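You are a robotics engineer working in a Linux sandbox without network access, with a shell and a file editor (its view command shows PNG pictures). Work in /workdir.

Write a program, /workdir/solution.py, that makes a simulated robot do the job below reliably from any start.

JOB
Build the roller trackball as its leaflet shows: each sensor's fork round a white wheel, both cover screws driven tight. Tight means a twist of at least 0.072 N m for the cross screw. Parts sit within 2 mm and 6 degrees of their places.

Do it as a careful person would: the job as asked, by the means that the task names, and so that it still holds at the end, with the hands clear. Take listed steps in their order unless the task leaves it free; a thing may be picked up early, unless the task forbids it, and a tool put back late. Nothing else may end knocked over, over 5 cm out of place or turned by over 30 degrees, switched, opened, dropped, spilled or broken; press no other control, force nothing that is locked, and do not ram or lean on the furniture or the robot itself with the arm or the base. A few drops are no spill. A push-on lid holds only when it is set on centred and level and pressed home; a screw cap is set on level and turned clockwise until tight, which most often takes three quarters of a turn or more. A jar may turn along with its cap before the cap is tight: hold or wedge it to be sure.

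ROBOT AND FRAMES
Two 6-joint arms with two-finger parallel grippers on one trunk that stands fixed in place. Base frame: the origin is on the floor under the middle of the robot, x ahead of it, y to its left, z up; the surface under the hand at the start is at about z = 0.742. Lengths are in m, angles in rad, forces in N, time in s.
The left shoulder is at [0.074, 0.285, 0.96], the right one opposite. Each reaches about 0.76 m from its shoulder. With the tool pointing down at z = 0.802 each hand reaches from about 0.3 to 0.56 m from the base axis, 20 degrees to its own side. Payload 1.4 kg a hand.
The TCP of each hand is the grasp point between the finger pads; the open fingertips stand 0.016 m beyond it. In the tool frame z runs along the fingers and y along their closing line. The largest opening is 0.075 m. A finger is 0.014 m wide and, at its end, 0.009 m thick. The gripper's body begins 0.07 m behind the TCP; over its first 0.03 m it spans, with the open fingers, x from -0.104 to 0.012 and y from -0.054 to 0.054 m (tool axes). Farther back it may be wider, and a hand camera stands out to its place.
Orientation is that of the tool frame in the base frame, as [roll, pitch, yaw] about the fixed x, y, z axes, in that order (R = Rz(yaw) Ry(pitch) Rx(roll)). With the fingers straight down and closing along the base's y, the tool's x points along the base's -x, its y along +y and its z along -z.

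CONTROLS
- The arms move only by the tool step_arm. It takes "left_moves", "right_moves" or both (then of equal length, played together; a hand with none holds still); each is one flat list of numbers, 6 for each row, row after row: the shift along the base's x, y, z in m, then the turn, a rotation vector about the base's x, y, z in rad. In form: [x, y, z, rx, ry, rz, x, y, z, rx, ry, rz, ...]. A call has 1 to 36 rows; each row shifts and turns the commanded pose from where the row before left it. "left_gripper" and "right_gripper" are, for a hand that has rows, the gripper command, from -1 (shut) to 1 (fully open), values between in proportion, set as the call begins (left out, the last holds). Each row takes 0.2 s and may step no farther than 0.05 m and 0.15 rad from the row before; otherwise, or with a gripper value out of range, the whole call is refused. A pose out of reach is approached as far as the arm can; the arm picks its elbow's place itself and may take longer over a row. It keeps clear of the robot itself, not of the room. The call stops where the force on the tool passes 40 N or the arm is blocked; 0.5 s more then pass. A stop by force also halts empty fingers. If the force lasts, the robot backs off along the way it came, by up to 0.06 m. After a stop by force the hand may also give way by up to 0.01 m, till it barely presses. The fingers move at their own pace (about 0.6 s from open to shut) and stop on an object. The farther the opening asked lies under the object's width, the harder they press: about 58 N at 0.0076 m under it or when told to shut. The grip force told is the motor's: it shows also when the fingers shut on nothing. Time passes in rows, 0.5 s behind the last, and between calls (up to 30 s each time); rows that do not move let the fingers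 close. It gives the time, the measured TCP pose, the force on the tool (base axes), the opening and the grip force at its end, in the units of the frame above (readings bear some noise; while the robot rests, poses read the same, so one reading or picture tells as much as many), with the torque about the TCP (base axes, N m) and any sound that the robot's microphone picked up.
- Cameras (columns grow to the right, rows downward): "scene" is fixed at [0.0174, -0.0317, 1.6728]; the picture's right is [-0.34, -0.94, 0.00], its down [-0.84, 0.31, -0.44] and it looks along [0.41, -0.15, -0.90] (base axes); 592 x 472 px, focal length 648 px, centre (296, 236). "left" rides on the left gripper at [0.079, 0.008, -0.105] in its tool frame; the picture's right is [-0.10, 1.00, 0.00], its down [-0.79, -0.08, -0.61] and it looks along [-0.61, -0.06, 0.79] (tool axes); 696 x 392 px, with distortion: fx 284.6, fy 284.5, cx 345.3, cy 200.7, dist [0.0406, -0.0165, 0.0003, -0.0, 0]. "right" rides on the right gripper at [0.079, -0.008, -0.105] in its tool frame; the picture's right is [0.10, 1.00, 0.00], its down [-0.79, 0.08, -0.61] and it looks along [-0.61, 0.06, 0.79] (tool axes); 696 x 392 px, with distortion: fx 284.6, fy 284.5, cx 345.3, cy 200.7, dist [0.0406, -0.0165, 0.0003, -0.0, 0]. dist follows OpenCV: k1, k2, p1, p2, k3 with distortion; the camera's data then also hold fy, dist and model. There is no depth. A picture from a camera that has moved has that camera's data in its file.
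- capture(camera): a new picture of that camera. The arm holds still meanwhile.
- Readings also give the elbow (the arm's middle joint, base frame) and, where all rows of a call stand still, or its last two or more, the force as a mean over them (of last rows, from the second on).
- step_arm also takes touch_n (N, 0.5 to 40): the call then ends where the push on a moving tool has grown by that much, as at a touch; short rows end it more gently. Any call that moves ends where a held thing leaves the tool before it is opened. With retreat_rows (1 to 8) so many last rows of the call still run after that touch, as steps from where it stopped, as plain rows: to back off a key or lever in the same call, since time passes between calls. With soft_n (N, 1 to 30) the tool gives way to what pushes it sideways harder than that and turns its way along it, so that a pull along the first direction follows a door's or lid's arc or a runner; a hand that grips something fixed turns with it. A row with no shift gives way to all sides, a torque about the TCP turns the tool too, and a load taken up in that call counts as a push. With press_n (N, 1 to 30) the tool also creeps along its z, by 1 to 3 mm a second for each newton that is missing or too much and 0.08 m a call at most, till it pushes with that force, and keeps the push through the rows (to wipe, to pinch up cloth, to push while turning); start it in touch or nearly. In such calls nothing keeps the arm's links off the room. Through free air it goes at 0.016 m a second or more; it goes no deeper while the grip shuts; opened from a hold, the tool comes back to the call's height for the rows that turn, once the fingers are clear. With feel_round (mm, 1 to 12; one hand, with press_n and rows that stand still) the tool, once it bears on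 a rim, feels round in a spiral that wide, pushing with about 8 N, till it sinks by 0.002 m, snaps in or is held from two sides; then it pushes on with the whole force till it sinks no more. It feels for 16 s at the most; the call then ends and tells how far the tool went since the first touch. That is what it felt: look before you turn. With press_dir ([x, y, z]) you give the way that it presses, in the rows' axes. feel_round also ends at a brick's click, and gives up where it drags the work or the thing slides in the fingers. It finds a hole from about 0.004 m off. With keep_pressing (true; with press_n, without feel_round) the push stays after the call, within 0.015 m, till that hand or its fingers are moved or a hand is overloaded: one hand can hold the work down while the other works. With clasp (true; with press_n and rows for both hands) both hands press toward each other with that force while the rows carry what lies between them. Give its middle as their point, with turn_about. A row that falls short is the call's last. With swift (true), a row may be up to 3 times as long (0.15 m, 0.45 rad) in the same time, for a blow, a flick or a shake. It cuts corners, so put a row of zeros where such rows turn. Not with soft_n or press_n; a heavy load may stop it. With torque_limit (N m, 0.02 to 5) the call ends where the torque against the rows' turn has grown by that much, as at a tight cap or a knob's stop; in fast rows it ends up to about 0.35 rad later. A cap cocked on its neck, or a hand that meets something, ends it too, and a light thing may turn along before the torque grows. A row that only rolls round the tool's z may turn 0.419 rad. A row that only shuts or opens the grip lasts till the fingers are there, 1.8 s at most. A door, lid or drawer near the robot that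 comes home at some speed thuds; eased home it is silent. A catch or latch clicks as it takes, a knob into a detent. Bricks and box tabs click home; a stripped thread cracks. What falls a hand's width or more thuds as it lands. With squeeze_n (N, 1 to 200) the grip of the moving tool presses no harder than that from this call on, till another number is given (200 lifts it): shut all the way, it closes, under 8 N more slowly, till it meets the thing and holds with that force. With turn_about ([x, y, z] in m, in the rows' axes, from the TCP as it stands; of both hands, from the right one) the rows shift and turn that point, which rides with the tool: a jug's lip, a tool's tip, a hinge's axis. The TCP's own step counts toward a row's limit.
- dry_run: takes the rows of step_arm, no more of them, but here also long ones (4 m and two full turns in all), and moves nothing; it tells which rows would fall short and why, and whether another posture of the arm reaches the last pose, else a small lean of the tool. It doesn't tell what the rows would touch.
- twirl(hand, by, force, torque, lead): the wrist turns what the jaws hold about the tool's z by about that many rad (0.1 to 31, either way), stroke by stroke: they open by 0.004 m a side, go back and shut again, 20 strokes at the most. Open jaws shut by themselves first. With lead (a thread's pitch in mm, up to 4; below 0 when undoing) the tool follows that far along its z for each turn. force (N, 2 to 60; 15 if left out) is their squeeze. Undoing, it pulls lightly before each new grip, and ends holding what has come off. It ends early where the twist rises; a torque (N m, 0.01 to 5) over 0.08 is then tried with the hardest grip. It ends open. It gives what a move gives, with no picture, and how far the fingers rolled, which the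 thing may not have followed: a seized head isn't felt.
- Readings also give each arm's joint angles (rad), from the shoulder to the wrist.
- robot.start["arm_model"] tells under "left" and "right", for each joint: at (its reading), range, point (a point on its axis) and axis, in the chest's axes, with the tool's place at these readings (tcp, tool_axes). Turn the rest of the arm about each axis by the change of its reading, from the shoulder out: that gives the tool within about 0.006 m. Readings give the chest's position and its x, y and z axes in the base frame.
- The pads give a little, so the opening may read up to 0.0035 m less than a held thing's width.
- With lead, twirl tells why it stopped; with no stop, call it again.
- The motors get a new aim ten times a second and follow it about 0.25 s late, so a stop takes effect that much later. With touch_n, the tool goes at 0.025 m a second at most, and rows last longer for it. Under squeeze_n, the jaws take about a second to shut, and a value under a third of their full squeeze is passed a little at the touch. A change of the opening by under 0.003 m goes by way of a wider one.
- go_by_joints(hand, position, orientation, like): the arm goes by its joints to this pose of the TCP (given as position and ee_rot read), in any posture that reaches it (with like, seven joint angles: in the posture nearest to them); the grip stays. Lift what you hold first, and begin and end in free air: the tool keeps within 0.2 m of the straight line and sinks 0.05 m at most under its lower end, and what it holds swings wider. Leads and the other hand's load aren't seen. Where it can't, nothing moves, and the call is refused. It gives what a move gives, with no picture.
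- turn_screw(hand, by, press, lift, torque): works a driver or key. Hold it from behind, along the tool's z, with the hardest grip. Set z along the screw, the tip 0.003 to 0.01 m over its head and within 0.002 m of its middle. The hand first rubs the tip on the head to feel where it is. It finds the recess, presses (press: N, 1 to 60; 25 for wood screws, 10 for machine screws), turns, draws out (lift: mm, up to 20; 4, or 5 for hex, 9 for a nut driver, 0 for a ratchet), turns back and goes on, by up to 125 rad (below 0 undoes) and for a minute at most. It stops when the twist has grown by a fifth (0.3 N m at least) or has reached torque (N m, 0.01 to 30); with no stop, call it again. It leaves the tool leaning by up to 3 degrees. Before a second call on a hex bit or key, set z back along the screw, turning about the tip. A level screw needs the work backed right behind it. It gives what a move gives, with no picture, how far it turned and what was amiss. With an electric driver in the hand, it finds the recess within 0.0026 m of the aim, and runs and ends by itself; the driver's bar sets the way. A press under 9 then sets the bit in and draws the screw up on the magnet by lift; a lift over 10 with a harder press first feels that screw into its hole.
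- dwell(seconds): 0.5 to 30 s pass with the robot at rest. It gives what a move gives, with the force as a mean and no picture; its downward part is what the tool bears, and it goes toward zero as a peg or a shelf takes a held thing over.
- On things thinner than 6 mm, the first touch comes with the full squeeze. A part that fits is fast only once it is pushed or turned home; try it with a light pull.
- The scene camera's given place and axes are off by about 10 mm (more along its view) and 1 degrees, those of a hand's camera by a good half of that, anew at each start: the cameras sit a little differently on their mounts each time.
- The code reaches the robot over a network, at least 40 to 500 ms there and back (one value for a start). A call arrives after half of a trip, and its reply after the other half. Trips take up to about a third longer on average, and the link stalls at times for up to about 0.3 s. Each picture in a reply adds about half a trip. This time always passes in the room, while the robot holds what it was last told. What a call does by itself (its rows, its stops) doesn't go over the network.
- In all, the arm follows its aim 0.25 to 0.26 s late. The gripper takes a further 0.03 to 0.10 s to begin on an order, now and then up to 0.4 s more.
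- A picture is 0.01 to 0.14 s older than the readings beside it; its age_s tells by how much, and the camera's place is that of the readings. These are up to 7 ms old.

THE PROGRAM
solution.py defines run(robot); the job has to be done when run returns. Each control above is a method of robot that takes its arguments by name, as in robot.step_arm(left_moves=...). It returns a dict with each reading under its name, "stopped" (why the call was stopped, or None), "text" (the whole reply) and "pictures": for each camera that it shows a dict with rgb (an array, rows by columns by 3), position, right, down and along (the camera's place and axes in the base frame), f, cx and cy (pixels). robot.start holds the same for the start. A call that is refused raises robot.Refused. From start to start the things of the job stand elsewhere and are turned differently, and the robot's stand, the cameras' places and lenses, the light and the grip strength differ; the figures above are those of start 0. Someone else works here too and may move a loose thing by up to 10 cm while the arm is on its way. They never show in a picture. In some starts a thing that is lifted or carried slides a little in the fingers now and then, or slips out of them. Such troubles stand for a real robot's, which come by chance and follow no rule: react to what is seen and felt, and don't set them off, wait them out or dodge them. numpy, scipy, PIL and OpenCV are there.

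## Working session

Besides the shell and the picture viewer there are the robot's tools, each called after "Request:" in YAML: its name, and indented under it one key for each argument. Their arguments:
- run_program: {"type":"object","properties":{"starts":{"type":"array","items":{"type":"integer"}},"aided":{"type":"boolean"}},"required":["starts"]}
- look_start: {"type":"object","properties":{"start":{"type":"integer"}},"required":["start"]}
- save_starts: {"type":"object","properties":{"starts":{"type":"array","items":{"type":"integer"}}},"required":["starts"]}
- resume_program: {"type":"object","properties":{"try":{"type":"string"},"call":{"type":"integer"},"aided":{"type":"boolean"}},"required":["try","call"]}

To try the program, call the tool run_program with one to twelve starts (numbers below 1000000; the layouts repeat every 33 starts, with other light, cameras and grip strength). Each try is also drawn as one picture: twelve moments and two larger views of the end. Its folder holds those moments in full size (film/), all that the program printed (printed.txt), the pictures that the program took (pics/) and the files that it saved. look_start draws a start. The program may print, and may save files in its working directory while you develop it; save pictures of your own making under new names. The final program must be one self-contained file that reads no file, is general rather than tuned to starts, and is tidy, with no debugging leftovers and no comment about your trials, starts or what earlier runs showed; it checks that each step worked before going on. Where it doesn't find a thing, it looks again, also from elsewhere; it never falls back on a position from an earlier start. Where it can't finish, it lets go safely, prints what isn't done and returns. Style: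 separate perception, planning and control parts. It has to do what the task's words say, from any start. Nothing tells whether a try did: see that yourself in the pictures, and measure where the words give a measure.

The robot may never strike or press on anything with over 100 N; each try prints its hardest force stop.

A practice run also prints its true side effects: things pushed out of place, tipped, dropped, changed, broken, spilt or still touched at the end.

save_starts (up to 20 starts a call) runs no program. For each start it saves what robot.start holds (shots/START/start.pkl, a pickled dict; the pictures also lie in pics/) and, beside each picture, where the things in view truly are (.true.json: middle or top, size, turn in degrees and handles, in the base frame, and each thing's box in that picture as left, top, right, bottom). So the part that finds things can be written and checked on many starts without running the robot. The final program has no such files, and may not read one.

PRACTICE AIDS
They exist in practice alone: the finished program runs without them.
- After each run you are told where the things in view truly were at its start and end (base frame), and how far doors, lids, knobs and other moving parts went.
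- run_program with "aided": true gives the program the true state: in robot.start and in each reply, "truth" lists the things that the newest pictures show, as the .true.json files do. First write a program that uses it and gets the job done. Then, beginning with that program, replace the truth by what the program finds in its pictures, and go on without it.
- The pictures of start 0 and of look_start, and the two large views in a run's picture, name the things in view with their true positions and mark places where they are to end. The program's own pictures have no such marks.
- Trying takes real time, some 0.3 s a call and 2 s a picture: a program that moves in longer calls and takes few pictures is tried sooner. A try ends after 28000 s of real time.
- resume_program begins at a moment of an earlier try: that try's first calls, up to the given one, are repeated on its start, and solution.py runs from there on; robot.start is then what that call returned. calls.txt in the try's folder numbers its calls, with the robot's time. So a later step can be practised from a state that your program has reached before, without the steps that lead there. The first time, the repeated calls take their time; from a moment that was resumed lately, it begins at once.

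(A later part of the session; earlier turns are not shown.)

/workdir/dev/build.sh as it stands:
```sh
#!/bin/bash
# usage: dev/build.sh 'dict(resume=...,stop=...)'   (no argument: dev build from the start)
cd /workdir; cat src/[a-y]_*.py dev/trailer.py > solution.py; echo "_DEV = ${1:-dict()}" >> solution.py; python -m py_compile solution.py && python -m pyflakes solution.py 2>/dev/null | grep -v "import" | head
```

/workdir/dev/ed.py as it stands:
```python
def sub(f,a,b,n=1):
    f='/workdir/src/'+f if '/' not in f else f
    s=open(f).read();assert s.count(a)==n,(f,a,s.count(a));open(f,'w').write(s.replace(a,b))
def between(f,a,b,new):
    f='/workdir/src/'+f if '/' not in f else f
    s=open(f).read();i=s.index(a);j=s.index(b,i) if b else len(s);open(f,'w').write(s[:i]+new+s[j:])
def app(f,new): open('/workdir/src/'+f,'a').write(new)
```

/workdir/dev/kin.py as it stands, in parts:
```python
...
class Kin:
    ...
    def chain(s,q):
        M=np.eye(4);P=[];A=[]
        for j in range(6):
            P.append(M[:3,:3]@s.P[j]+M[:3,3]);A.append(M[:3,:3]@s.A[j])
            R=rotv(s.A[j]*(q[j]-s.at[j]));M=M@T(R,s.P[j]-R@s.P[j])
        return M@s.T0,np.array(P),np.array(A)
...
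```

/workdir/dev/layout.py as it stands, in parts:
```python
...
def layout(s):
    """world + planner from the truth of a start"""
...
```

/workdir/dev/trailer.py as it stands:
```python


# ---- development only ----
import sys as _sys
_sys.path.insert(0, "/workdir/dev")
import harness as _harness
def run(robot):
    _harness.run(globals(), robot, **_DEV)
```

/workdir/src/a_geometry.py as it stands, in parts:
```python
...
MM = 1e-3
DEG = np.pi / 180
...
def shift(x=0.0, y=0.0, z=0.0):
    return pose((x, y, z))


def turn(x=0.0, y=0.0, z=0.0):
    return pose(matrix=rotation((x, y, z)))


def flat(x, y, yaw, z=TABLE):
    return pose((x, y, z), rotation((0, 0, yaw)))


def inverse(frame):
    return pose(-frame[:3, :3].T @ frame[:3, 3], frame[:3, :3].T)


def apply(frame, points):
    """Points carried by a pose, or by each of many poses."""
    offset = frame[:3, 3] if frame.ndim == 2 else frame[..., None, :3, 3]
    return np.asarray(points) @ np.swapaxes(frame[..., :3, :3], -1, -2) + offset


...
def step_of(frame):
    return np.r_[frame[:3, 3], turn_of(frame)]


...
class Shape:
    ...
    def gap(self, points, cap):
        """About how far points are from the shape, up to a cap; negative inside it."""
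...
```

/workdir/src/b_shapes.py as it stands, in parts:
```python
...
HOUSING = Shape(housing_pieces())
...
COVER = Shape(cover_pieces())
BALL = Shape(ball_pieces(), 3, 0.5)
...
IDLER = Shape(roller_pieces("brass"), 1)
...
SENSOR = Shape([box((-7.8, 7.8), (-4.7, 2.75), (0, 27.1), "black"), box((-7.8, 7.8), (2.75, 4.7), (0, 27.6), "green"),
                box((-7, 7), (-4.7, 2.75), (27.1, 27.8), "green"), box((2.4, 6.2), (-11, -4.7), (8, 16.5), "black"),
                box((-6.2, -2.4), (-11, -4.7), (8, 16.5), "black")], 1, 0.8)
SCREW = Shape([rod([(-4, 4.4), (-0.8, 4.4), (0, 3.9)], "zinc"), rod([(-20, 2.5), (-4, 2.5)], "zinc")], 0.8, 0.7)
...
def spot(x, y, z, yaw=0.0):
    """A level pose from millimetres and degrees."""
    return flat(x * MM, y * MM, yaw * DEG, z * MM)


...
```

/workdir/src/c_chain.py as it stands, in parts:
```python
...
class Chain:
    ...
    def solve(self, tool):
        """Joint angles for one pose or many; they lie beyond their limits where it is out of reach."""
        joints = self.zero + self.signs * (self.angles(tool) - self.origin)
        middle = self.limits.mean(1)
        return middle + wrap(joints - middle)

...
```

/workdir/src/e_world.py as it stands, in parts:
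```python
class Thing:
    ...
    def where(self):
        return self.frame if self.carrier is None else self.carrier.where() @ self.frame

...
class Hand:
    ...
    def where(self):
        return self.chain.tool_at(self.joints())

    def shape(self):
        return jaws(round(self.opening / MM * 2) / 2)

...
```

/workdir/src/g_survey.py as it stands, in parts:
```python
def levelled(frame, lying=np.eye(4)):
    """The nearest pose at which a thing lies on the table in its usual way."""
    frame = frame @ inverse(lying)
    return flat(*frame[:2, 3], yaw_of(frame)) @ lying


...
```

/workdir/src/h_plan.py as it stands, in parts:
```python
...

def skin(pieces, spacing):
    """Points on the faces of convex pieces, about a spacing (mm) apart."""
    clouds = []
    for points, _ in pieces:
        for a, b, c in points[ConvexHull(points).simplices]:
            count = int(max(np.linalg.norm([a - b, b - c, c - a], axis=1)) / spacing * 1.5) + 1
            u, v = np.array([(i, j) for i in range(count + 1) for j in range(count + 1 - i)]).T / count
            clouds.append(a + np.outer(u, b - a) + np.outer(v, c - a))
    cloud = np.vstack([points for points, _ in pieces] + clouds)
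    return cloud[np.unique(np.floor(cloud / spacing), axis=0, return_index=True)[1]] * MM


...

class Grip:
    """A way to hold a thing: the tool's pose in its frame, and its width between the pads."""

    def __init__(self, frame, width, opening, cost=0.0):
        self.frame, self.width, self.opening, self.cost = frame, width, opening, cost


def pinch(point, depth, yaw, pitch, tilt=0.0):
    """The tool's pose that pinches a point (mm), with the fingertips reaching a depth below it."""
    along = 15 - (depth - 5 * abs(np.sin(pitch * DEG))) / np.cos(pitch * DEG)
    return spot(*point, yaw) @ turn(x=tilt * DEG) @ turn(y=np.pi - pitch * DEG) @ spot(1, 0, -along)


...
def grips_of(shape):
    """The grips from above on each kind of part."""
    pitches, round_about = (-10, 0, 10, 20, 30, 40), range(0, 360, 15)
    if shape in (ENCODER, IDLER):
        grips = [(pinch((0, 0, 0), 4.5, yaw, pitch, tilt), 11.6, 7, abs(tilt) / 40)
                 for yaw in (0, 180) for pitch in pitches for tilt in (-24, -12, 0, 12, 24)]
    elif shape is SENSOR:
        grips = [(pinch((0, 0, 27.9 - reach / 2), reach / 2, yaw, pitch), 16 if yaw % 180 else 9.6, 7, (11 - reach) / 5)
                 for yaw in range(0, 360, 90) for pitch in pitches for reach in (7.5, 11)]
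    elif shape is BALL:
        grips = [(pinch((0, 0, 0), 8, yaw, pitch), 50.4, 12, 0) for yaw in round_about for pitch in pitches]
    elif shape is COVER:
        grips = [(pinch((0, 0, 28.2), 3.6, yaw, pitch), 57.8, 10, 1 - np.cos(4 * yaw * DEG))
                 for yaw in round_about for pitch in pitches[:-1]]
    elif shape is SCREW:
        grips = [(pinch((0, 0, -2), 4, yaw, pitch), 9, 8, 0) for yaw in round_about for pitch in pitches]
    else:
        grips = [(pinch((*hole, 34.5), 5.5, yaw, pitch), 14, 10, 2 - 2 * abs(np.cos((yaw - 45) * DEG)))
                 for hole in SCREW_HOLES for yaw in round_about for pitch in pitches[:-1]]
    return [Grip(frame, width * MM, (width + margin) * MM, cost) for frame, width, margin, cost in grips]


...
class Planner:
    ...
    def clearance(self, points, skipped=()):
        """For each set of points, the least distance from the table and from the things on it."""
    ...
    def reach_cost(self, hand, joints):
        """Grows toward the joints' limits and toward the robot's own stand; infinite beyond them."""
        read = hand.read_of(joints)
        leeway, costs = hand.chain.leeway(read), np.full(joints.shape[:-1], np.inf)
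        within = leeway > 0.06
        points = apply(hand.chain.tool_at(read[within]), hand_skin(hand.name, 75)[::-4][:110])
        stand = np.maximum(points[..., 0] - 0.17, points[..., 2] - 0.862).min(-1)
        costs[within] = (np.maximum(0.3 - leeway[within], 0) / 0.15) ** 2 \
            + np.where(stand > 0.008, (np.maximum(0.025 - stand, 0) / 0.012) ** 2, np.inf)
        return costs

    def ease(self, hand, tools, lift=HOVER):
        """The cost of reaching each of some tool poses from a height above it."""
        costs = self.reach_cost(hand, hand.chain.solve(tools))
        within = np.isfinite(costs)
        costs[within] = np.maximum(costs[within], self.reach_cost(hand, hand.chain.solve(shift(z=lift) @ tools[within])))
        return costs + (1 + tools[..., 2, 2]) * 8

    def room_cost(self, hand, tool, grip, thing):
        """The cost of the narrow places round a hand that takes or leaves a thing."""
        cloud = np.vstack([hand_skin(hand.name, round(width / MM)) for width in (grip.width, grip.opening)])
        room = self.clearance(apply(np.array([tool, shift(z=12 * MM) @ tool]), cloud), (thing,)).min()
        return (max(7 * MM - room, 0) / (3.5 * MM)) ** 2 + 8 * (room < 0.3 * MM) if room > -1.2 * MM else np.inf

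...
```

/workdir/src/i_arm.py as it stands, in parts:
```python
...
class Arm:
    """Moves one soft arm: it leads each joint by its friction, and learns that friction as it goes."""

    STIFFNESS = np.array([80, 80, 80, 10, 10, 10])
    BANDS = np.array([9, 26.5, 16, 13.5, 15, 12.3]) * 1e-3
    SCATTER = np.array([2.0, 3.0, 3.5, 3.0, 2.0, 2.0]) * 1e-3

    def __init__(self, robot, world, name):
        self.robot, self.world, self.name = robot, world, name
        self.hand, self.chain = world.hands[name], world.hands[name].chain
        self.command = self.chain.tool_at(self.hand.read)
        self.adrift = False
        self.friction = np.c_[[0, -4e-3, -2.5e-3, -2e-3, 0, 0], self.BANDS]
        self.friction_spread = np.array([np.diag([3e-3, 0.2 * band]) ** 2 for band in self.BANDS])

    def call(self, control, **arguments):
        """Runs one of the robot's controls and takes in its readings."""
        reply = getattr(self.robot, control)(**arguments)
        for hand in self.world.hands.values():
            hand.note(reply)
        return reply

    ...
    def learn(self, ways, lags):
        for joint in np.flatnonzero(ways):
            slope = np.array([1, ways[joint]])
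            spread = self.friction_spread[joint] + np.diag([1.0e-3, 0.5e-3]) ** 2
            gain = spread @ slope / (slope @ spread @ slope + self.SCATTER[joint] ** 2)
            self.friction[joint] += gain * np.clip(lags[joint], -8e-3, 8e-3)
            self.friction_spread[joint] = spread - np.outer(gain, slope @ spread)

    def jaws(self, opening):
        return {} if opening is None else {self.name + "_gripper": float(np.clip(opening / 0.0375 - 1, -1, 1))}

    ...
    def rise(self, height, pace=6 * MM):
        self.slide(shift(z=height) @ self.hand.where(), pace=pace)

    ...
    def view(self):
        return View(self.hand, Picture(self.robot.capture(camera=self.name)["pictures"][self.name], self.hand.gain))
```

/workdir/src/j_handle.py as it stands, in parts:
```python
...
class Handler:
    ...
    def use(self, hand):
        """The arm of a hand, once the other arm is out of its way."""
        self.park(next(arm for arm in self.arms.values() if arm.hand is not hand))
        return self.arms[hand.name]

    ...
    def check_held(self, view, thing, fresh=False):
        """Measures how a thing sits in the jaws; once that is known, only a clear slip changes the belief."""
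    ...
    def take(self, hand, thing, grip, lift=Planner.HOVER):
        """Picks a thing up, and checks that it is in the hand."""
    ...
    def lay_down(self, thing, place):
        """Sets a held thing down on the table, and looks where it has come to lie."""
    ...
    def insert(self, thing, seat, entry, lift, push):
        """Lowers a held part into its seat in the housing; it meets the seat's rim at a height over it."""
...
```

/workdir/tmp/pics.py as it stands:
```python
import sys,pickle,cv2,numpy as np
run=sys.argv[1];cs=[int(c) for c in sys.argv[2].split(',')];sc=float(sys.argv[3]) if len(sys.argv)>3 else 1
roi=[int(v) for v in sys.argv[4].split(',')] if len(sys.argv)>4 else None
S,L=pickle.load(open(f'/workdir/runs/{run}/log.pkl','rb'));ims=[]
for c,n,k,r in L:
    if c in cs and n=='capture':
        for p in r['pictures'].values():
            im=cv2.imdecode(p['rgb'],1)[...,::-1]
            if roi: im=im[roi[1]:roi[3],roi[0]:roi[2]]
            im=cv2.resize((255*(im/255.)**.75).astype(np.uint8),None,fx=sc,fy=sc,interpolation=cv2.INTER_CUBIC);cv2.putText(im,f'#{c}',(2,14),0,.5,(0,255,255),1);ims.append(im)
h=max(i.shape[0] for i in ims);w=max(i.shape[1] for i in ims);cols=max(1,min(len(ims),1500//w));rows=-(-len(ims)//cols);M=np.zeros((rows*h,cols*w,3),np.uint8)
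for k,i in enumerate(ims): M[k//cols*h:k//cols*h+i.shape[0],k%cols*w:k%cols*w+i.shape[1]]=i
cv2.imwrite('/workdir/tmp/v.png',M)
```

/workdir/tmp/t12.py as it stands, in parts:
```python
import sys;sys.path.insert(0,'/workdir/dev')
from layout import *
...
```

```bash
cd /workdir; cat tmp/t12.py dev/layout.py; cat > tmp/e1.py <<'E'
import sys;sys.path.insert(0,'/workdir/dev')
from ed import *
between('h_plan.py','def skin(pieces','class Grip:','''def lattice(xs, ys, zs, spacing):
    """Points on the faces of a box, no farther apart than a spacing (all in mm), the face at its greatest z first."""
    axes = [np.linspace(high, low, int(abs(high - low) / spacing) + 2) for low, high in (zs, ys, xs)]
    points = np.array(list(itertools.product(*axes)))[:, ::-1]
    return points[((points == points.min(0)) | (points == points.max(0))).any(1)] * MM


@functools.lru_cache(maxsize=None)
def finger_skin(opening):
    """Points on the solid of the fingers, which is stepped and stouter than they look, at an opening in mm."""
    steps = [((-7, 6.5), 9.4, (8, 16), 3.5), ((-35, 6), 9.4, (4, 8), 3.5), ((-35, 6), 9.4, (-12, -4), 8),
             ((-55, 6), 18.2, (-20, -12.5), 7), ((-92, 6), 24.4, (-56, -33), 13)]
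    return np.vstack([lattice(xs, (way * opening / 2, way * (opening / 2 + thickness)), zs, spacing)
                      for xs, thickness, zs, spacing in steps for way in (1, -1)])


@functools.lru_cache(maxsize=None)
def body_skin(name):
    """Points on a hand's body, its wrist and its camera, in the tool's frame."""
    camera = lattice((54, 104), np.array([-25, 25]) + (8 if name == "left" else -8), (-130, -80), 26)
    return np.vstack([lattice((-104, 12), (-54, 54), (-100, -62), 25), lattice((-100, 45), (-60, 60), (-135, -100), 40),
                      lattice((-84, -4), (-40, 40), (-200, -135), 42), camera])


def hand_skin(name, opening):
    return np.vstack([finger_skin(opening), body_skin(name)])


''')
sub('h_plan.py','''    return [Grip(frame, width * MM, (width + margin) * MM, cost) for frame, width, margin, cost in grips]''',
'''    return [Grip(frame, width * MM, (width + margin) * MM, cost) for frame, width, margin, cost in grips
            if shape.gap(apply(frame, finger_skin(round(width + 2))), 2 * MM).min() > 0.6 * MM]''')
sub('h_plan.py','''hand_skin(hand.name, 75)[::-4][:110])''','''np.vstack([finger_skin(75)[::40], body_skin(hand.name)[::2]]))''')
sub('h_plan.py','''        cloud = np.vstack([hand_skin(hand.name, round(width / MM)) for width in (grip.width, grip.opening)])
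        room = self.clearance(apply(np.array([tool, shift(z=12 * MM) @ tool]), cloud), (thing,)).min()
        return (max(7 * MM - room, 0) / (3.5 * MM)) ** 2 + 8 * (room < 0.3 * MM) if room > -1.2 * MM else np.inf''',
'''        cloud = np.vstack([finger_skin(round(grip.width / MM)), hand_skin(hand.name, round(grip.opening / MM))])
        room = self.clearance(apply(tool, cloud), (thing,))
        return (max(6 * MM - room, 0) / (2 * MM)) ** 2 if room > 0.5 * MM else np.inf''')
sub('i_arm.py','''        self.friction = np.c_[[0, -4e-3, -2.5e-3, -2e-3, 0, 0], self.BANDS]
''','''        self.friction = np.c_[self.CENTRES, self.BANDS]
''')
sub('i_arm.py','''    SCATTER =''','''    CENTRES = np.array([0, -4, -2.5, -2, 0, 0]) * 1e-3
    SCATTER =''')
sub('i_arm.py','''            self.friction_spread[joint] = spread - np.outer(gain, slope @ spread)
''','''            self.friction_spread[joint] = spread - np.outer(gain, slope @ spread)
        usual, leeway = np.c_[self.CENTRES, self.BANDS], np.c_[2 * self.SCATTER, 0.4 * self.BANDS]
        self.friction = np.clip(self.friction, usual - leeway, usual + leeway)
''')
E
python tmp/e1.py; cat > tmp/t25.py <<'E'
import sys;sys.path.insert(0,'/workdir/dev')
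from lib import *
print(len(finger_skin(20)),len(body_skin('left')))
for n in 'ENCODER IDLER SENSOR BALL COVER SCREW HOUSING'.split():
    G=grips_of(globals()[n]);print(n,len(G), sorted({(int(round(np.degrees(np.arcsin(-g.frame[2,0])))),int(np.sign(round(g.frame[0,0],1)))) for g in G}) if n in('ENCODER','IDLER','SENSOR') else '')
E
OMP_NUM_THREADS=1 python tmp/t25.py
```

```text
import sys;sys.path.insert(0,'/workdir/dev')
from layout import *
import time
for s in map(int,sys.argv[1:]):
    W,S,P=layout(s);T=W.things
    H=T['housing'];out=f'{s:2d} ({H.frame[0,3]:.2f},{H.frame[1,3]:.2f},{yaw_of(H.frame)/DEG:4.0f})';t0=time.time()
    G=[([T['encoder 1'],T['encoder 2']],ENCODER_SEATS),([T['idler']],[IDLER_SEAT]),([T['sensor 1'],T['sensor 2']],SENSOR_SEATS)]
    poses,costs=P.stations(H,G);c,h,g,k=P.transfer(H,poses,costs,.05);out+=f' n{len(poses):3d} stay {costs[0]:4.0f} best {costs.min():4.1f} mv {c:4.1f}'
    if c+3<costs[0]: H.frame=poses[k];out+=f' {h.name[0]}({H.frame[0,3]:.2f},{H.frame[1,3]:.2f},{yaw_of(H.frame)/DEG:4.0f})'
    else: out+=' '*19
    out+=f' {time.time()-t0:2.0f}s'
    for parts,seats in G:
        seats=list(seats)
        tab={(p.name,i):P.transfer(p,[H.frame@st@y for y in symmetries_of(p.shape)]) for p in parts for i,st in enumerate(seats)}
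        o=min(itertools.permutations(range(len(seats))),key=lambda o:sum(min(tab[p.name,i][0],20) for p,i in zip(parts,o)))
        for p,i in zip(parts,o):
            c,h,g,k=tab[p.name,i]
            if c>8 and p.shape is SENSOR:
                ps,ex=P.relay(p,H.frame@seats[i]);c,h,g,k=P.transfer(p,ps,ex);out+='|R'
            else: out+='| '
            out+=f'{h.name[0]}{c:4.1f}' if h else 'NONE '
            p.carrier,p.frame=H,seats[i]
    print(out,f'r {P.screw_reach(H.frame):.2f}',flush=True)
from lib import *
def layout(s):
    """world + planner from the truth of a start"""
    st=shot(s);W=World(st);T=truths(s);S=Survey(W);N={t['name']:t for t in T}
    def put(n,sh,F): t=Thing(n,sh,F);W.set_down(t);return t
    def fl(t): return flat(*t['centre'][:2],t['yaw']*DEG)
    put('housing',HOUSING,fl(N['trackball housing']));put('cover',COVER,fl(N['trackball cover']))
    if 'blue screwdriver' in N: put('driver',DRIVER,fl(N['blue screwdriver'])@LYING_DRIVER)
    e=N.get('brass idler roller')
    R=levelled(flat(*e['centre'][:2],(e['yaw']+90)*DEG)@inverse(ROLLER_RESTS[2]))
    if np.sin(yaw_of(R))>0: R=levelled(flat(*e['centre'][:2],(e['yaw']-90)*DEG)@inverse(ROLLER_RESTS[2]))
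    rest=put('rest',REST,R)
    for n,sh,f in zip(('encoder 1','encoder 2','idler','screw 1','screw 2'),(ENCODER,ENCODER,IDLER,SCREW,SCREW),ROLLER_RESTS+SCREW_RESTS): W.things[n]=Thing(n,sh,f,rest)
    put('ball',BALL,shift(*N['red ball']['centre']))
    for i,t in enumerate([t for t in T if 'sensor' in t['name']][:2]): put(f'sensor {i+1}',SENSOR,fl(t))
    P=CHART.places(np.indices(CHART.size).transpose(1,2,0));L=apply(inverse(R),np.dstack([P,P[...,:1]*0+TABLE]))
    S.heights=np.clip(2.75*(L[...,1]-.052-.035),0,.27)*(P[...,1]>R[1,3]-.3)
    S.heights=np.maximum(S.heights,.06*((P[...,1]>.23)&(P[...,0]>.42)))
    for t in T:
        if 'tray' in t['name']: S.heights=np.maximum(S.heights,.04*(np.linalg.norm(P-t['centre'][:2],axis=2)<.035))
    S.bare=(S.heights==0)&(P[...,0]>W.things['housing'].frame[0,3]-.09)&(P[...,1]<.12)&(P[...,1]>-.5)
    return W,S,Planner(W,S)
876 194
ENCODER 35 [(9, 1), (10, 1), (18, -1), (18, 1), (20, -1), (20, 1), (27, -1), (27, 1), (29, -1), (29, 1), (30, -1), (30, 1), (36, -1), (36, 1), (39, -1), (39, 1), (40, -1), (40, 1)]
IDLER 40 [(9, -1), (9, 1), (10, -1), (10, 1), (18, -1), (18, 1), (20, -1), (20, 1), (27, -1), (27, 1), (29, -1), (29, 1), (30, -1), (30, 1), (36, -1), (36, 1), (39, -1), (39, 1), (40, -1), (40, 1)]
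SENSOR 36 [(-10, -1), (-10, 0), (-10, 1), (0, -1), (0, 0), (0, 1), (10, -1), (10, 0), (10, 1), (20, -1), (20, 0), (20, 1), (30, -1), (30, 0), (30, 1), (40, -1), (40, 0), (40, 1)]
BALL 144 
COVER 0 
SCREW 144 
HOUSING 240 
```

```bash
cd /workdir; sed -i 's/pinch((0, 0, 28.2), 3.6, yaw/pinch((0, 0, 28.2), 3.0, yaw/' src/h_plan.py; OMP_NUM_THREADS=1 python tmp/t25.py | tail -4; (OMP_NUM_THREADS=1 python tmp/t12.py $(seq 0 2 32) > tmp/o1.txt 2>&1 &) ; OMP_NUM_THREADS=1 python tmp/t12.py $(seq 1 2 31) > tmp/o2.txt 2>&1; sleep 20; sort -n tmp/o1.txt tmp/o2.txt
```

```text
BALL 144 
COVER 72 
SCREW 144 
HOUSING 240 
 0 (0.25,-0.12,-170) n260 stay   32 best 21.8 mv 21.8 r(0.29,-0.12,-140) 15s| l 4.5| r 4.5| r 6.5| r 3.2| r 4.3 r 0.34
 1 (0.24,-0.14, -12) n132 stay  116 best 21.0 mv 23.3 r(0.27,-0.12,-132) 14s| l 4.5| r 4.5| r 7.6| r 3.2| r 3.5 r 0.32
 2 (0.39,-0.07,-168) n252 stay   70 best 27.6 mv 27.8 l(0.39,-0.04,-138) 12s| l 8.1| r 4.5| r 6.5| r 3.5| r 3.2 r 0.47
 3 (0.23,-0.02, 165) n 44 stay  121 best 24.8 mv 25.1 r(0.27,-0.02,-120) 14s| l 4.5| r 4.5| r 7.7| r 4.3|Rr 7.4 r 0.40
 4 (0.38,-0.09,   4) n252 stay   26 best 26.1 mv 26.1                    13s| l 4.5| l 4.5| r 6.5| r 5.4| r 3.2 r 0.40
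 5 (0.32,-0.07,  17) n224 stay   32 best 23.1 mv 23.1 r(0.35,-0.10, -13) 14s| l 4.5| l 4.5| r 6.5| r 4.4| r 3.2 r 0.36
 6 (0.34,-0.01, -96) n172 stay   79 best 29.7 mv 29.7 l(0.35,-0.04, -51) 13s| l 4.5| l 4.5| l 6.5|RNONE | r 4.3 r 0.43
 7 (0.30,-0.01,-177) n124 stay   78 best 25.2 mv 25.2 l(0.33,-0.02, -57) 13s| l 4.5| l 4.5| l 7.6| r 3.5| r 3.2 r 0.44
 8 (0.38,-0.11,  80) n232 stay   25 best 21.8 mv 21.8 r(0.37,-0.14, -25) 13s| l 4.5| r 4.5| r 6.5| r 4.3| r 3.2 r 0.36
 9 (0.36,-0.13,-180) n188 stay   68 best 24.2 mv 24.2 r(0.37,-0.14, 120) 11s| r 4.5| r 4.5| r 6.5| r 3.2| r 4.7 r 0.39
10 (0.30,-0.10,  95) n252 stay   73 best 21.8 mv 21.9 r(0.31,-0.10,-145) 13s| l 4.5| r 4.5| r 6.5| r 4.3| r 3.2 r 0.36
11 (0.53,-0.33, 118) n  8 stay   72 best 28.8 mv 28.8 r(0.53,-0.33,  88) 12s| r 6.9| r 4.5| r 6.5| r 4.3| r 3.2 r 0.51
12 (0.27,-0.11, -91) n124 stay   74 best 21.1 mv 21.1 r(0.27,-0.08,-151) 13s| l 4.5| r 4.5| r 8.3| r 3.5| r 3.3 r 0.33
13 (0.30,-0.07,-154) n288 stay   21 best 21.0 mv 21.0                    14s| l 4.5| r 4.7| l 6.5| r 3.2| r 3.2 r 0.36
14 (0.37,-0.09,  97) n124 stay   32 best 29.3 mv 29.3                    12s| r 6.9| r 4.5| r 6.5| r 4.3|Rr 7.2 r 0.43
15 (0.39,-0.01, -91) n120 stay   75 best 26.5 mv 26.5 r(0.39,-0.01,  44) 13s| l 4.5| l 4.5| r 6.5| l 4.3| r 4.8 r 0.48
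16 (0.25,-0.01,   2) n276 stay   77 best 26.6 mv 28.1 l(0.27,-0.06,-148) 12s| l 4.5| r 4.5| l 7.6| l 4.3|RNONE  r 0.35
17 (0.36,-0.06, -83) n116 stay   71 best 26.7 mv 26.7 r(0.35,-0.08,  -8) 10s| l 5.6| r 6.9| r 6.5| r 3.2| r 4.4 r 0.37
18 (0.31,-0.02,-112) n212 stay   33 best 25.0 mv 25.0 l(0.37,-0.04,   8) 11s| l 4.5| l 4.5| l 6.5| r 4.3| r 3.2 r 0.42
19 (0.31,-0.02,  -1) n370 stay   79 best 31.4 mv 31.4 r(0.35,-0.14, -46) 12s| l 4.5| l 4.5| r 6.5|RNONE |RNONE  r 0.36
20 (0.32,-0.10,  94) n320 stay   71 best 23.5 mv 23.5 r(0.32,-0.10,  34) 11s| r 4.9| r 4.5| r 6.5| r 4.4| r 4.3 r 0.37
21 (0.30,-0.03, 156) n136 stay   34 best 28.9 mv 28.9 l(0.30,-0.03,-144) 14s| l 4.5| r 4.5| l 6.5|RNONE | r 4.6 r 0.40
22 (0.28,-0.02,   0) n236 stay   70 best 23.5 mv 23.5 r(0.37,-0.12, -15) 13s| l 4.5| l 4.5| r 6.5|Rr 5.3| r 4.9 r 0.36
23 (0.32,-0.02, -43) n184 stay   28 best 23.7 mv 23.8 l(0.31,-0.06,-163) 15s| l 5.7| r 4.5| r 6.5| l 3.3| r 3.3 r 0.37
24 (0.23,-0.10,  22) n208 stay  124 best 25.6 mv 25.9 r(0.31,-0.16, -38) 11s| l 4.5| l 4.5| NONE |RNONE | r 3.2 r 0.31
25 (0.34,-0.08, -66) n152 stay   30 best 26.6 mv 26.6 l(0.35,-0.10,  -6) 10s| l 4.5| l 6.9| r 7.6| r 4.4| r 3.2 r 0.36
26 (0.26,-0.01,  98) n 92 stay   77 best 22.6 mv 23.8 r(0.27,-0.04,-157) 12s| l 4.5| r 4.5| l 7.7| r 3.2| r 4.7 r 0.36
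27 (0.31,-0.02, 118) n240 stay   27 best 22.8 mv 23.0 l(0.29,-0.06,-167) 14s| l 6.2| r 4.5| r 7.7| r 3.2| l 3.5 r 0.35
28 (0.31,-0.02, -92) n 80 stay   73 best 27.5 mv 27.5 l(0.31,-0.02,-137) 13s| l 4.5| r 6.9| l 6.5| r 3.2| r 5.4 r 0.41
29 (0.34,-0.01,  82) n 68 stay   32 best 24.1 mv 24.1 l(0.35,-0.02,  22) 11s| l 4.5| l 4.5| l 6.5| r 4.3| r 3.2 r 0.43
30 (0.30,-0.06, -14) n402 stay   71 best 22.9 mv 22.9 r(0.33,-0.16, -44) 13s| l 4.5| l 4.5| r 7.5| r 3.5| r 5.1 r 0.33
31 (0.33,-0.03,  12) n168 stay   30 best 27.4 mv 27.4                    11s| l 6.2| l 4.5| r 6.5| r 3.3|Rr 8.8 r 0.40
32 (0.34,-0.03, -84) n228 stay   74 best 28.7 mv 28.7 l(0.35,-0.02,   6) 11s| l 4.5| l 4.5| l 6.5| r 3.2|Rr 5.6 r 0.41
```

```bash
cd /workdir; sed -n '/== 1/,$p' runs/015_start0/trace.txt | cut -c1-170 | head -30; python tmp/pics.py 015_start0 32,36 1.0
```

```text
== 1 place the housing (call 27, t 82, real 86)
  take housing right tool z [-0.0, -0.0, -1.0] x [-0.58, -0.82, 0.0]
  #28 r move10 err [0.4 0.4 -0.1 -0.0 0.1 0.1] at [ 287.8 -159.4  821. ]
  #29 obs driver ok 0.71 n204 [-1.2 -0.2 0.8 0.0 0.1 0.4]
  #29 obs housing ok 0.69 n1042 [0.5 -1.2 0.6 0.0 -0.1 -0.3]
  #30 r move9 err [1.7 0.0 1.0 0.0 -0.0 -0.2] at [ 288.8 -158.5  787.1]
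  #31 obs driver ok 0.66 n153 [-0.7 -0.9 -0.4 -0.1 -0.0 0.2]
  #31 obs housing ok 0.68 n917 [0.2 -0.0 0.3 -0.0 -0.1 -0.1]
  #32 r move1 err [1.0 0.3 1.1 0.2 -0.2 0.2] at [ 288.2 -158.1  787.2]
  #33 r move1 err [0.1 -0.0 -0.2 -0.0 0.0 0.1] at [ 287.3 -158.4  785.9]
  #34 jaws 0 -> 13.5 58.3N
#35 step_arm: stopped in row 15 (right hand): the held thing left the tool; the commanded pose is now the measured one {'time': 118.7, "right joints allow a turn about th
Traceback (most recent call last):
  File "/workdir/dev/harness.py", line 72, in run
    (job.attempt(name,step) if hasattr(job,'attempt') else step())
                                                           ~~~~^^
  File "solution.py", line 1725, in place_housing
    self.take(hand, housing, grip, 200, 0.05)
    ~~~~~~~~~^^^^^^^^^^^^^^^^^^^^^^^^^^^^^^^^
  File "/workdir/dev/harness.py", line 36, in f
    b=before(*a,**k) if before else None;r=o(*a,**k);after(r,b,*a,**k);return r
                                           ~^^^^^^^^
  File "solution.py", line 1599, in take
    arm.slide(shift(z=8 * MM) @ hand.where(), shift(z=lift) @ hand.where())
    ~~~~~~~~~^^^^^^^^^^^^^^^^^^^^^^^^^^^^^^^^^^^^^^^^^^^^^^^^^^^^^^^^^^^^^^
  File "solution.py", line 1446, in slide
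    self.follow(self.line(goals, pace), push)
    ~~~~~~~~~~~^^^^^^^^^^^^^^^^^^^^^^^^^^^^^^
  File "/workdir/dev/harness.py", line 36, in f
    b=before(*a,**k) if before else None;r=o(*a,**k);after(r,b,*a,**k);return rTraceback (most recent call last):
  File "/workdir/tmp/pics.py", line 11, in <module>
    h=max(i.shape[0] for i in ims);w=max(i.shape[1] for i in ims);cols=max(1,min(len(ims),1500//w));rows=-(-len(ims)//cols);M=np.zeros((rows*h,cols*w,3),np.uint8)
ValueError: max() iterable argument is empty
```

View /workdir/tmp/v.png

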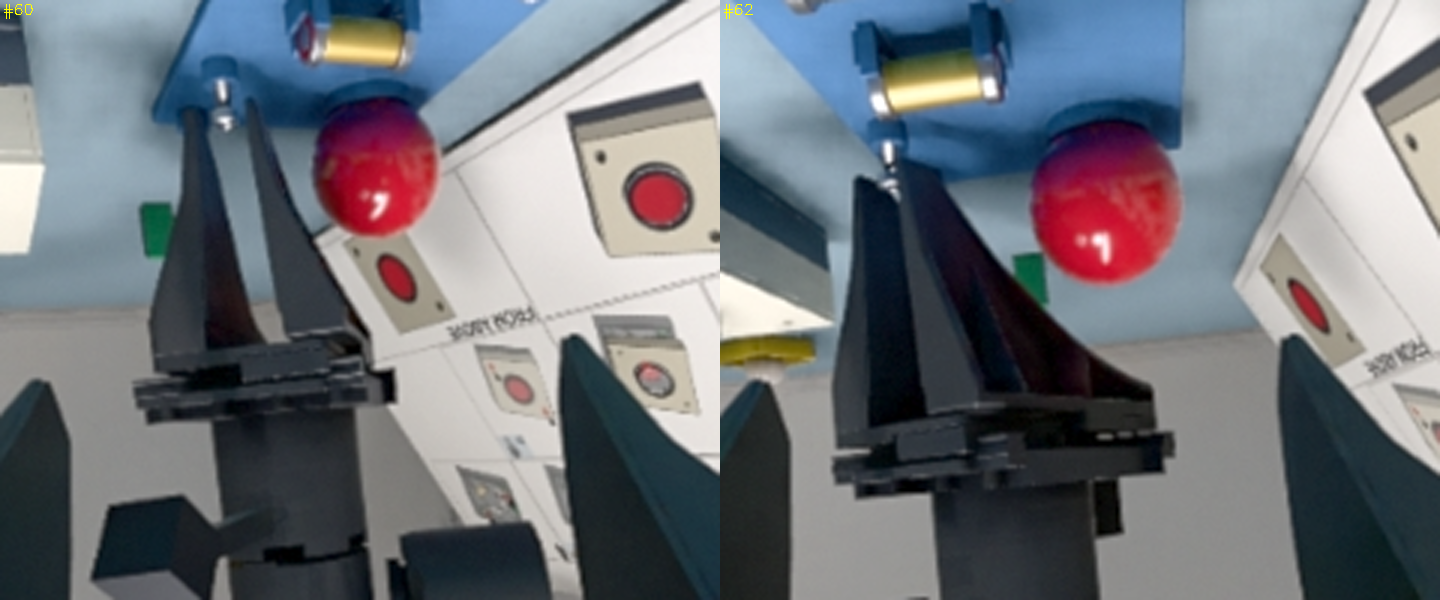

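```bash
cd /workdir; cat > tmp/x_house.py <<'E'
H=job.things['housing']
sets=dict(
 wall=[Grip(pinch((x,53.15,15),6.5,yaw,pitch) if k==0 else turn(z=np.pi/2)@pinch((-x,53.15,15),6.5,yaw,pitch),5.7*MM,11.7*MM) for k in (0,1) for x in (-8,0) for yaw in (0,180) for pitch in (0,10,20)],
 posts=[Grip(spot(0,0,0,-45)@pinch((9.3,0,14),5.5,yaw,pitch),32.8*MM,38*MM) for yaw in (0,180) for pitch in (0,10,20,30)],
 boss=[g for g in grips_of(HOUSING) if g.cost<.01])
for name,grips in sets.items():
    opts=[]
    for g in grips:
        room=min(HOUSING.gap(apply(g.frame,finger_skin(round(w/MM))),.01).min() for w in (g.opening,))
        for hand in job.world.hands.values():
            c=job.planner.ease(hand,(H.where()@g.frame)[None])[0]
            if room>1*MM and c<10: opts.append((c+max(0,3-room/MM),room,hand,g))
    if not opts: say('no',name);continue
    c,room,hand,g=min(opts,key=lambda o:o[0]);say('=====',name,c,room/MM);arm=job.use(hand)
    try:
        job.take(hand,H,g,.02)
        for k in range(2):
            r=arm.call('dwell',seconds=3);say('force',r[hand.name+'_mean force'],r[hand.name+'_width'])
            job.check_held(arm.view(),H,True);say('tilt',six(step_of(inverse(levelled(H.where()))@H.where())))
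            if k==0: arm.rise(.03)
        place=levelled(H.where());job.lay_down(H,place)
    except Trouble as e:
        say('TROUBLE',e);arm.view();break
E
dev/build.sh 'dict(resume="/workdir/runs/015_start0/ck_1_27.pkl",stop=1,extra="/workdir/tmp/x_house.py")'
```

```text
(no output)
```

Request:
resume_program:
  try: "015_start0"
  call: 27

```text
start 0: the program ran to its end; ended at 118 s after 18 calls; force stops 0; side effects: none; picture: runs/023_start0/film.png
truly, at the start (base frame, m): trackball housing middle [0.252, -0.121, 0.762], turned -170.0 degrees; encoder roller middle [0.455, 0.003, 0.76], turned -85.0 degrees; encoder roller middle [0.46, -0.048, 0.76], turned -85.0 degrees; brass idler roller middle [0.459, -0.099, 0.76], turned -85.0 degrees; optical fork sensor middle [0.405, -0.294, 0.756], turned -95.0 degrees; optical fork sensor middle [0.455, -0.341, 0.756], turned 134.0 degrees; red ball middle [0.501, -0.164, 0.775], turned 95.0 degrees; trackball cover middle [0.275, -0.279, 0.757], turned -102.0 degrees; cross screw middle [0.435, -0.148, 0.758], turned 95.0 degrees; cross screw middle [0.439, -0.19, 0.758], turned 95.0 degrees; blue screwdriver middle [0.285, -0.005, 0.757], turned -8.0 degrees; white trackball middle [0.348, -0.402, 0.76], turned 75.0 degrees; blue plug middle [0.298, 0.131, 0.748], turned -90.0 degrees; red plug middle [0.253, 0.131, 0.748], turned -90.0 degrees; yellow parts tray middle [0.348, -0.402, 0.75], turned 75.0 degrees; yellow plug middle [0.343, 0.131, 0.748], turned -90.0 degrees
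truly, at the end (base frame, m): trackball housing middle [0.265, -0.133, 0.762], turned -170.0 degrees; encoder roller middle [0.455, 0.003, 0.76], turned -85.0 degrees; encoder roller middle [0.46, -0.048, 0.76], turned -85.0 degrees; brass idler roller middle [0.459, -0.099, 0.76], turned -85.0 degrees; optical fork sensor middle [0.405, -0.294, 0.756], turned -95.0 degrees; optical fork sensor middle [0.455, -0.341, 0.756], turned 134.0 degrees; red ball middle [0.501, -0.164, 0.775], turned 95.0 degrees; trackball cover middle [0.275, -0.279, 0.757], turned -102.0 degrees; cross screw middle [0.435, -0.148, 0.758], turned 95.0 degrees; cross screw middle [0.439, -0.19, 0.758], turned 95.0 degrees; blue screwdriver middle [0.285, -0.005, 0.757], turned -8.0 degrees; roller rest middle [0.47, -0.088, 0.751], turned -85.0 degrees; white trackball middle [0.348, -0.402, 0.76], turned 75.0 degrees; yellow parts tray middle [0.348, -0.402, 0.75], turned 75.0 degrees; blue plug middle [0.298, 0.131, 0.748], turned -90.0 degrees; yellow plug middle [0.343, 0.131, 0.748], turned -90.0 degrees
reached the end: 45 calls, 6 pictures, t 118, real 30
```

```bash
cd /workdir; cat runs/023_start0/trace.txt | cut -c1-250; python tmp/pics.py 023_start0 $(grep -o "#[0-9]* held" runs/023_start0/trace.txt | tr -dc '0-9\n' | paste -sd,),31,45 1.0
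```

```text
no wall
no posts
===== boss 0.40001852844884134 2.600000000000005
  take housing right tool z [-0.0, -0.0, -1.0] x [-0.58, -0.82, 0.0]
  #28 r move10 err [-0.5 0.9 -1.3 -0.1 0.1 0.1] at [ 286.9 -158.9  819.8]
  #29 obs driver ok 0.69 n200 [-1.5 -0.5 0.8 -0.0 -0.0 0.4]
  #29 obs housing ok 0.71 n1050 [0.3 -1.1 0.7 0.1 -0.1 -0.2]
  #30 r move9 err [2.3 0.7 3.0 0.1 -0.4 -0.1] at [ 289.7 -157.8  789.1]
  #31 obs driver ok 0.64 n161 [-0.4 -0.3 0.0 -0.0 -0.0 0.1]
  #31 obs housing ok 0.68 n921 [0.2 0.0 0.3 -0.0 -0.1 -0.1]
  #32 r move1 err [-0.6 -1.1 0.6 -0.1 0.0 -0.1] at [ 286.8 -159.4  786.7]
  #33 r move1 err [0.7 0.7 0.2 0.1 -0.1 0.1] at [ 288.2 -157.6  786.7]
  #34 r move1 err [-0.3 0.9 0.3 0.2 0.0 0.1] at [ 287.3 -157.3  786.2]
  #35 r move1 err [0.3 0.3 -0.0 0.1 -0.0 0.2] at [ 287.8 -158.   786.3]
  #36 jaws 0 -> 13.6 58.1N
  #37 r move7 err [-0.0 -2.9 -12.7 -0.8 -0.1 0.1] at [ 287.7 -160.9  793.6]
  #38 held housing 0.67 n935 | 0.66 n919 -> [0.5 -0.0 0.3 0.2 -0.1 0.1]
#39 dwell: None {'time': 106.5}
force [-0.14, 0.08, -6.93] 0.0136
  #40 held housing 0.66 n915 | 0.65 n911 -> [0.1 -0.0 0.0 0.0 -0.1 0.0]
tilt [0.0 0.0 6.7 0.7 0.1 -0.0]
  #41 r move7 err [1.0 -1.1 -11.3 -0.5 -0.1 -0.1] at [ 289.  -161.8  812.6]
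#42 dwell: None {'time': 114.1}
force [-0.03, 0.26, -6.82] 0.0136
  #43 held housing 0.65 n897 | 0.65 n900 -> [0.0 -0.0 0.0 0.0 -0.0 0.0]
tilt [0.0 0.0 25.0 1.5 0.2 -0.0]
#44 step_arm: stopped in row 7 (right hand): the held thing left the tool; the commanded pose is now the measured one {'time': 117.7, "right joints allow a turn about the tool's z of": [2.618, -1.745], 'stopped in row 7 (right hand)': 'the held thing
TROUBLE stopped in row 7 (right hand): the held thing left the tool; the commanded pose is now the measured one
```

View /workdir/tmp/v.png

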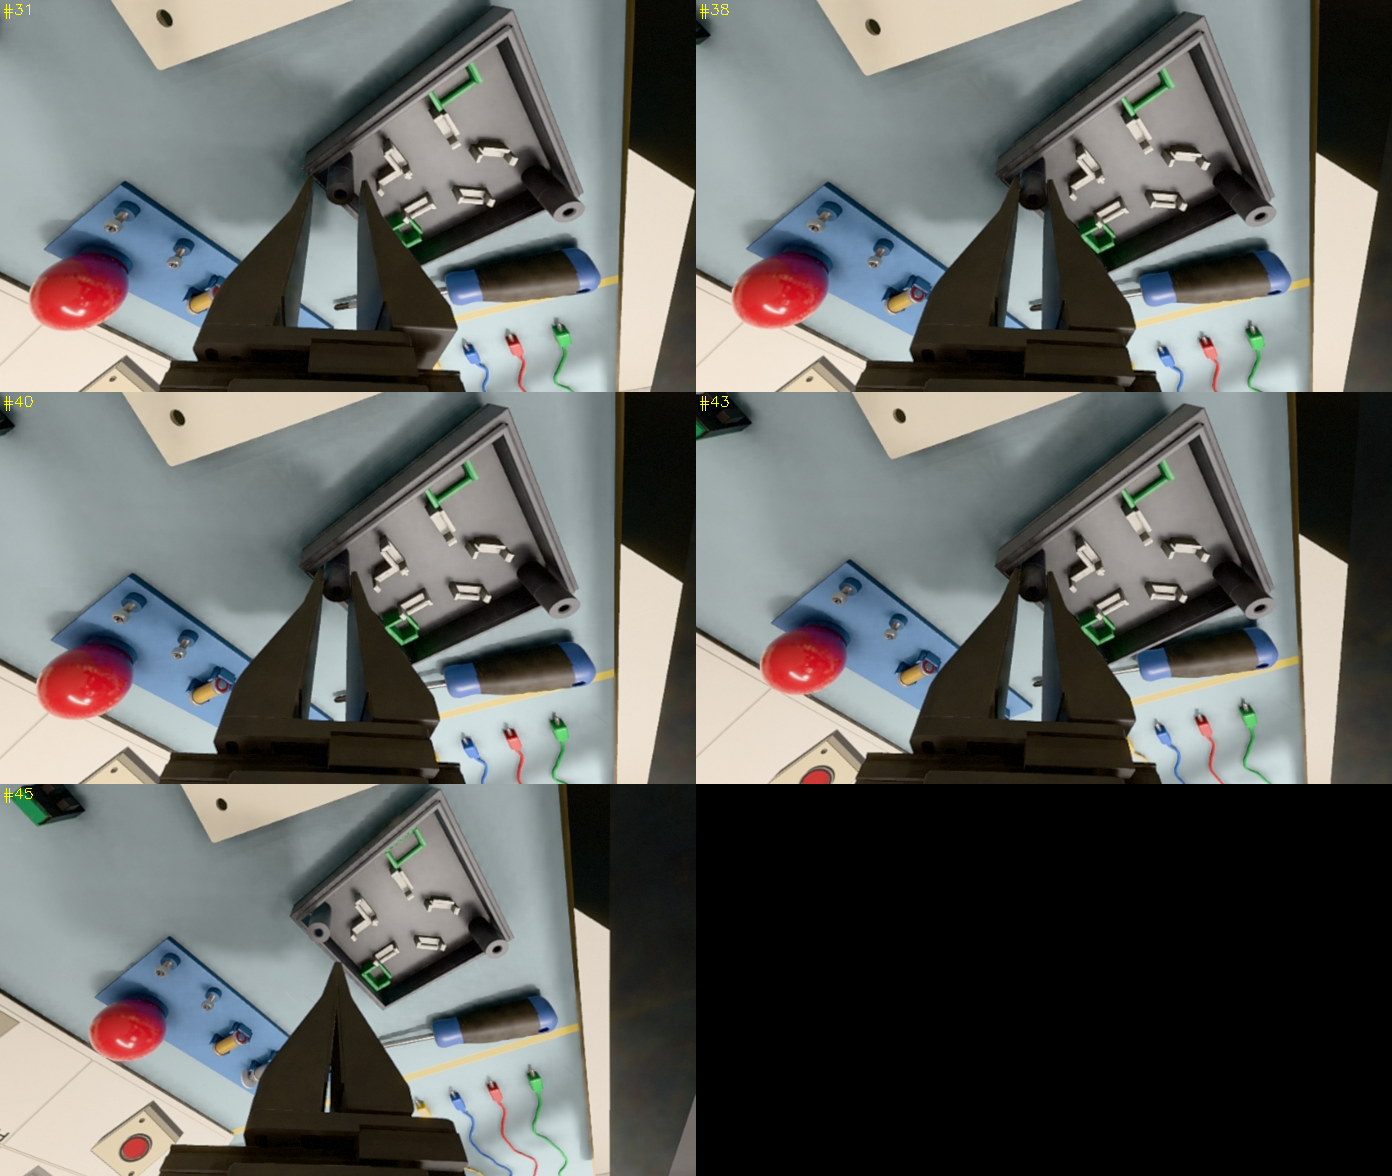

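```bash
cd /workdir; cat > tmp/t26.py <<'E'
import sys;sys.path.insert(0,'/workdir/dev')
from layout import *
W,S,P=layout(4);L,R=W.hands['left'],W.hands['right']
print(R.chain.limits.round(2))
res=[]
for pl in (0,10,20):
 GL=pinch((-20,0,0),8,0,pl)
 for sgn in (1,-1):
  GR=spot(-50,0,0)@turn(y=np.pi/2)@turn(z=sgn*np.pi/2)
  keys=list(itertools.product(np.arange(.28,.47,.03),np.arange(-.06,.16,.03),(.88,.92,.96),range(20,100,10),(0,15,30),(-20,0,20)))
  D=np.array([flat(x,y,yaw*DEG,z)@turn(y=p*DEG)@turn(x=r*DEG) for x,y,z,yaw,p,r in keys])
  lw=[];c=0
  for h,G,back in ((L,GL,.06),(R,GR,.1)):
    for b in (0,back):
        q=h.chain.solve(D@G@shift(z=-b));lw.append(h.chain.leeway(q));c=c+P.reach_cost(h,q)
  lw=np.min(lw,0);lw[~np.isfinite(c)]=-1;lw-=.05*np.where(np.isfinite(c),c,0)
  for i in np.argsort(-lw)[:3]:
    print(pl,sgn,np.round(keys[i],2),lw[i].round(2),L.chain.solve(D[i]@GL).round(2),R.chain.solve(D[i]@GR@shift(z=-.1)).round(2))
  ok=np.array([k[4]==0 and k[5]==0 for k in keys]);i=np.argmax(np.where(ok,lw,-9));print('  level',np.round(keys[i],2),lw[i].round(2),L.chain.solve(D[i]@GL).round(2),R.chain.solve(D[i]@GR@shift(z=-.1)).round(2))
E
OMP_NUM_THREADS=1 python tmp/t26.py
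```

```text
[[-2.58  3.02]
 [-1.54  2.06]
 [ 0.44  3.05]
 [-1.54  1.54]
 [ 0.03  3.11]
 [-2.06  2.06]]
0 1 [  0.4    0.12   0.88  60.    30.   -20.  ] 0.67 [0.18 0.35 1.98 0.61 0.98 1.38] [ 0.61 -0.    2.37 -0.23  1.19  0.99]
0 1 [  0.37   0.15   0.88  60.    30.   -20.  ] 0.63 [0.1  0.25 2.12 0.63 0.97 1.29] [ 0.75 -0.02  2.4  -0.26  1.32  1.07]
0 1 [  0.43   0.12   0.88  60.    30.   -20.  ] 0.63 [0.17 0.46 1.83 0.67 0.98 1.37] [ 0.55  0.09  2.27 -0.21  1.15  0.96]
  level [ 0.46  0.15  0.88 90.    0.    0.  ] 0.1 [0.31 0.61 1.39 1.14 1.57 1.88] [ 0.29  1.06  1.74 -1.22  0.29  1.57]
0 -1 [  0.28   0.06   0.92  40.    30.   -20.  ] 0.48 [0.46 0.1  2.12 0.77 0.97 1.3 ] [ 1.68 -0.37  2.54  0.21  2.37 -1.28]
0 -1 [  0.28   0.     0.92  30.    30.   -20.  ] 0.45 [0.62 0.29 1.89 0.82 0.96 1.28] [ 1.79 -0.36  2.48  0.55  2.55 -0.9 ]
0 -1 [  0.31   0.06   0.92  40.    30.   -20.  ] 0.45 [0.42 0.21 1.99 0.82 0.96 1.25] [ 1.53 -0.39  2.57  0.1   2.27 -1.41]
  level [ 0.43  0.15  0.92 90.    0.    0.  ] -0.24 [0.33 0.47 1.45 1.22 1.57 1.9 ] [ 0.39  0.72  2.32 -1.47  0.39 -1.57]
10 1 [  0.37   0.15   0.88  60.    30.   -20.  ] 0.66 [0.17 0.16 2.15 0.61 1.15 1.39] [ 0.75 -0.02  2.4  -0.26  1.32  1.07]
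10 1 [  0.4    0.15   0.88  60.    30.   -20.  ] 0.66 [0.16 0.26 2.02 0.64 1.15 1.38] [ 0.69  0.06  2.31 -0.25  1.26  1.04]
10 1 [  0.43   0.15   0.88  60.    30.   -20.  ] 0.63 [0.15 0.36 1.88 0.68 1.14 1.36] [ 0.63  0.15  2.21 -0.22  1.21  1.  ]
  level [ 0.46  0.15  0.88 80.    0.    0.  ] -0.11 [0.38 0.66 1.3  1.22 1.74 1.78] [ 0.33  0.96  2.02 -1.4   0.5   1.57]
10 -1 [  0.28   0.06   0.92  40.    30.   -20.  ] 0.52 [0.54 0.01 2.13 0.76 1.15 1.41] [ 1.68 -0.37  2.54  0.21  2.37 -1.28]
10 -1 [  0.31   0.06   0.92  40.    30.   -20.  ] 0.47 [0.49 0.12 2.02 0.79 1.14 1.36] [ 1.53 -0.39  2.57  0.1   2.27 -1.41]
10 -1 [  0.34   0.06   0.88  30.    30.   -20.  ] 0.47 [0.44 0.35 1.88 0.79 1.11 1.11] [ 1.51 -0.08  2.5  -0.04  2.38 -1.27]
  level [ 0.34  0.15  0.96 20.    0.    0.  ] 0.04 [0.51 0.12 1.73 1.18 1.7  0.85] [ 1.66  0.63  2.19 -1.25  2.88 -1.57]
20 1 [  0.46   0.15   0.88  60.    30.   -20.  ] 0.63 [0.2  0.4  1.76 0.71 1.33 1.43] [ 0.58  0.23  2.1  -0.19  1.17  0.98]
20 1 [  0.43   0.09   0.88  50.    30.   -20.  ] 0.62 [0.36 0.4  1.76 0.71 1.32 1.41] [ 0.61 -0.06  2.44 -0.26  1.34  1.09]
20 1 [  0.43   0.15   0.88  60.    30.   -20.  ] 0.61 [0.22 0.3  1.91 0.67 1.33 1.45] [ 0.63  0.15  2.21 -0.22  1.21  1.  ]
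  level [ 0.46  0.15  0.96 20.    0.    0.  ] 0.06 [0.42 0.42 1.36 1.11 1.81 0.74] [ 1.2   0.51  2.46 -1.4   2.42  1.57]
20 -1 [  0.34   0.09   0.88  30.    30.   -20.  ] 0.53 [0.42 0.21 2.01 0.74 1.26 1.13] [ 1.52  0.03  2.39 -0.04  2.38 -1.27]
20 -1 [  0.28   0.06   0.92  40.    30.   -20.  ] 0.52 [ 0.63 -0.05  2.13  0.77  1.35  1.51] [ 1.68 -0.37  2.54  0.21  2.37 -1.28]
20 -1 [  0.34   0.06   0.88  30.    30.   -20.  ] 0.51 [0.51 0.25 1.96 0.72 1.28 1.21] [ 1.51 -0.08  2.5  -0.04  2.38 -1.27]
  level [ 0.4   0.15  0.96 20.    0.    0.  ] 0.23 [0.49 0.21 1.63 1.06 1.83 0.81] [ 1.5   0.63  2.19 -1.25  2.72 -1.57]
```

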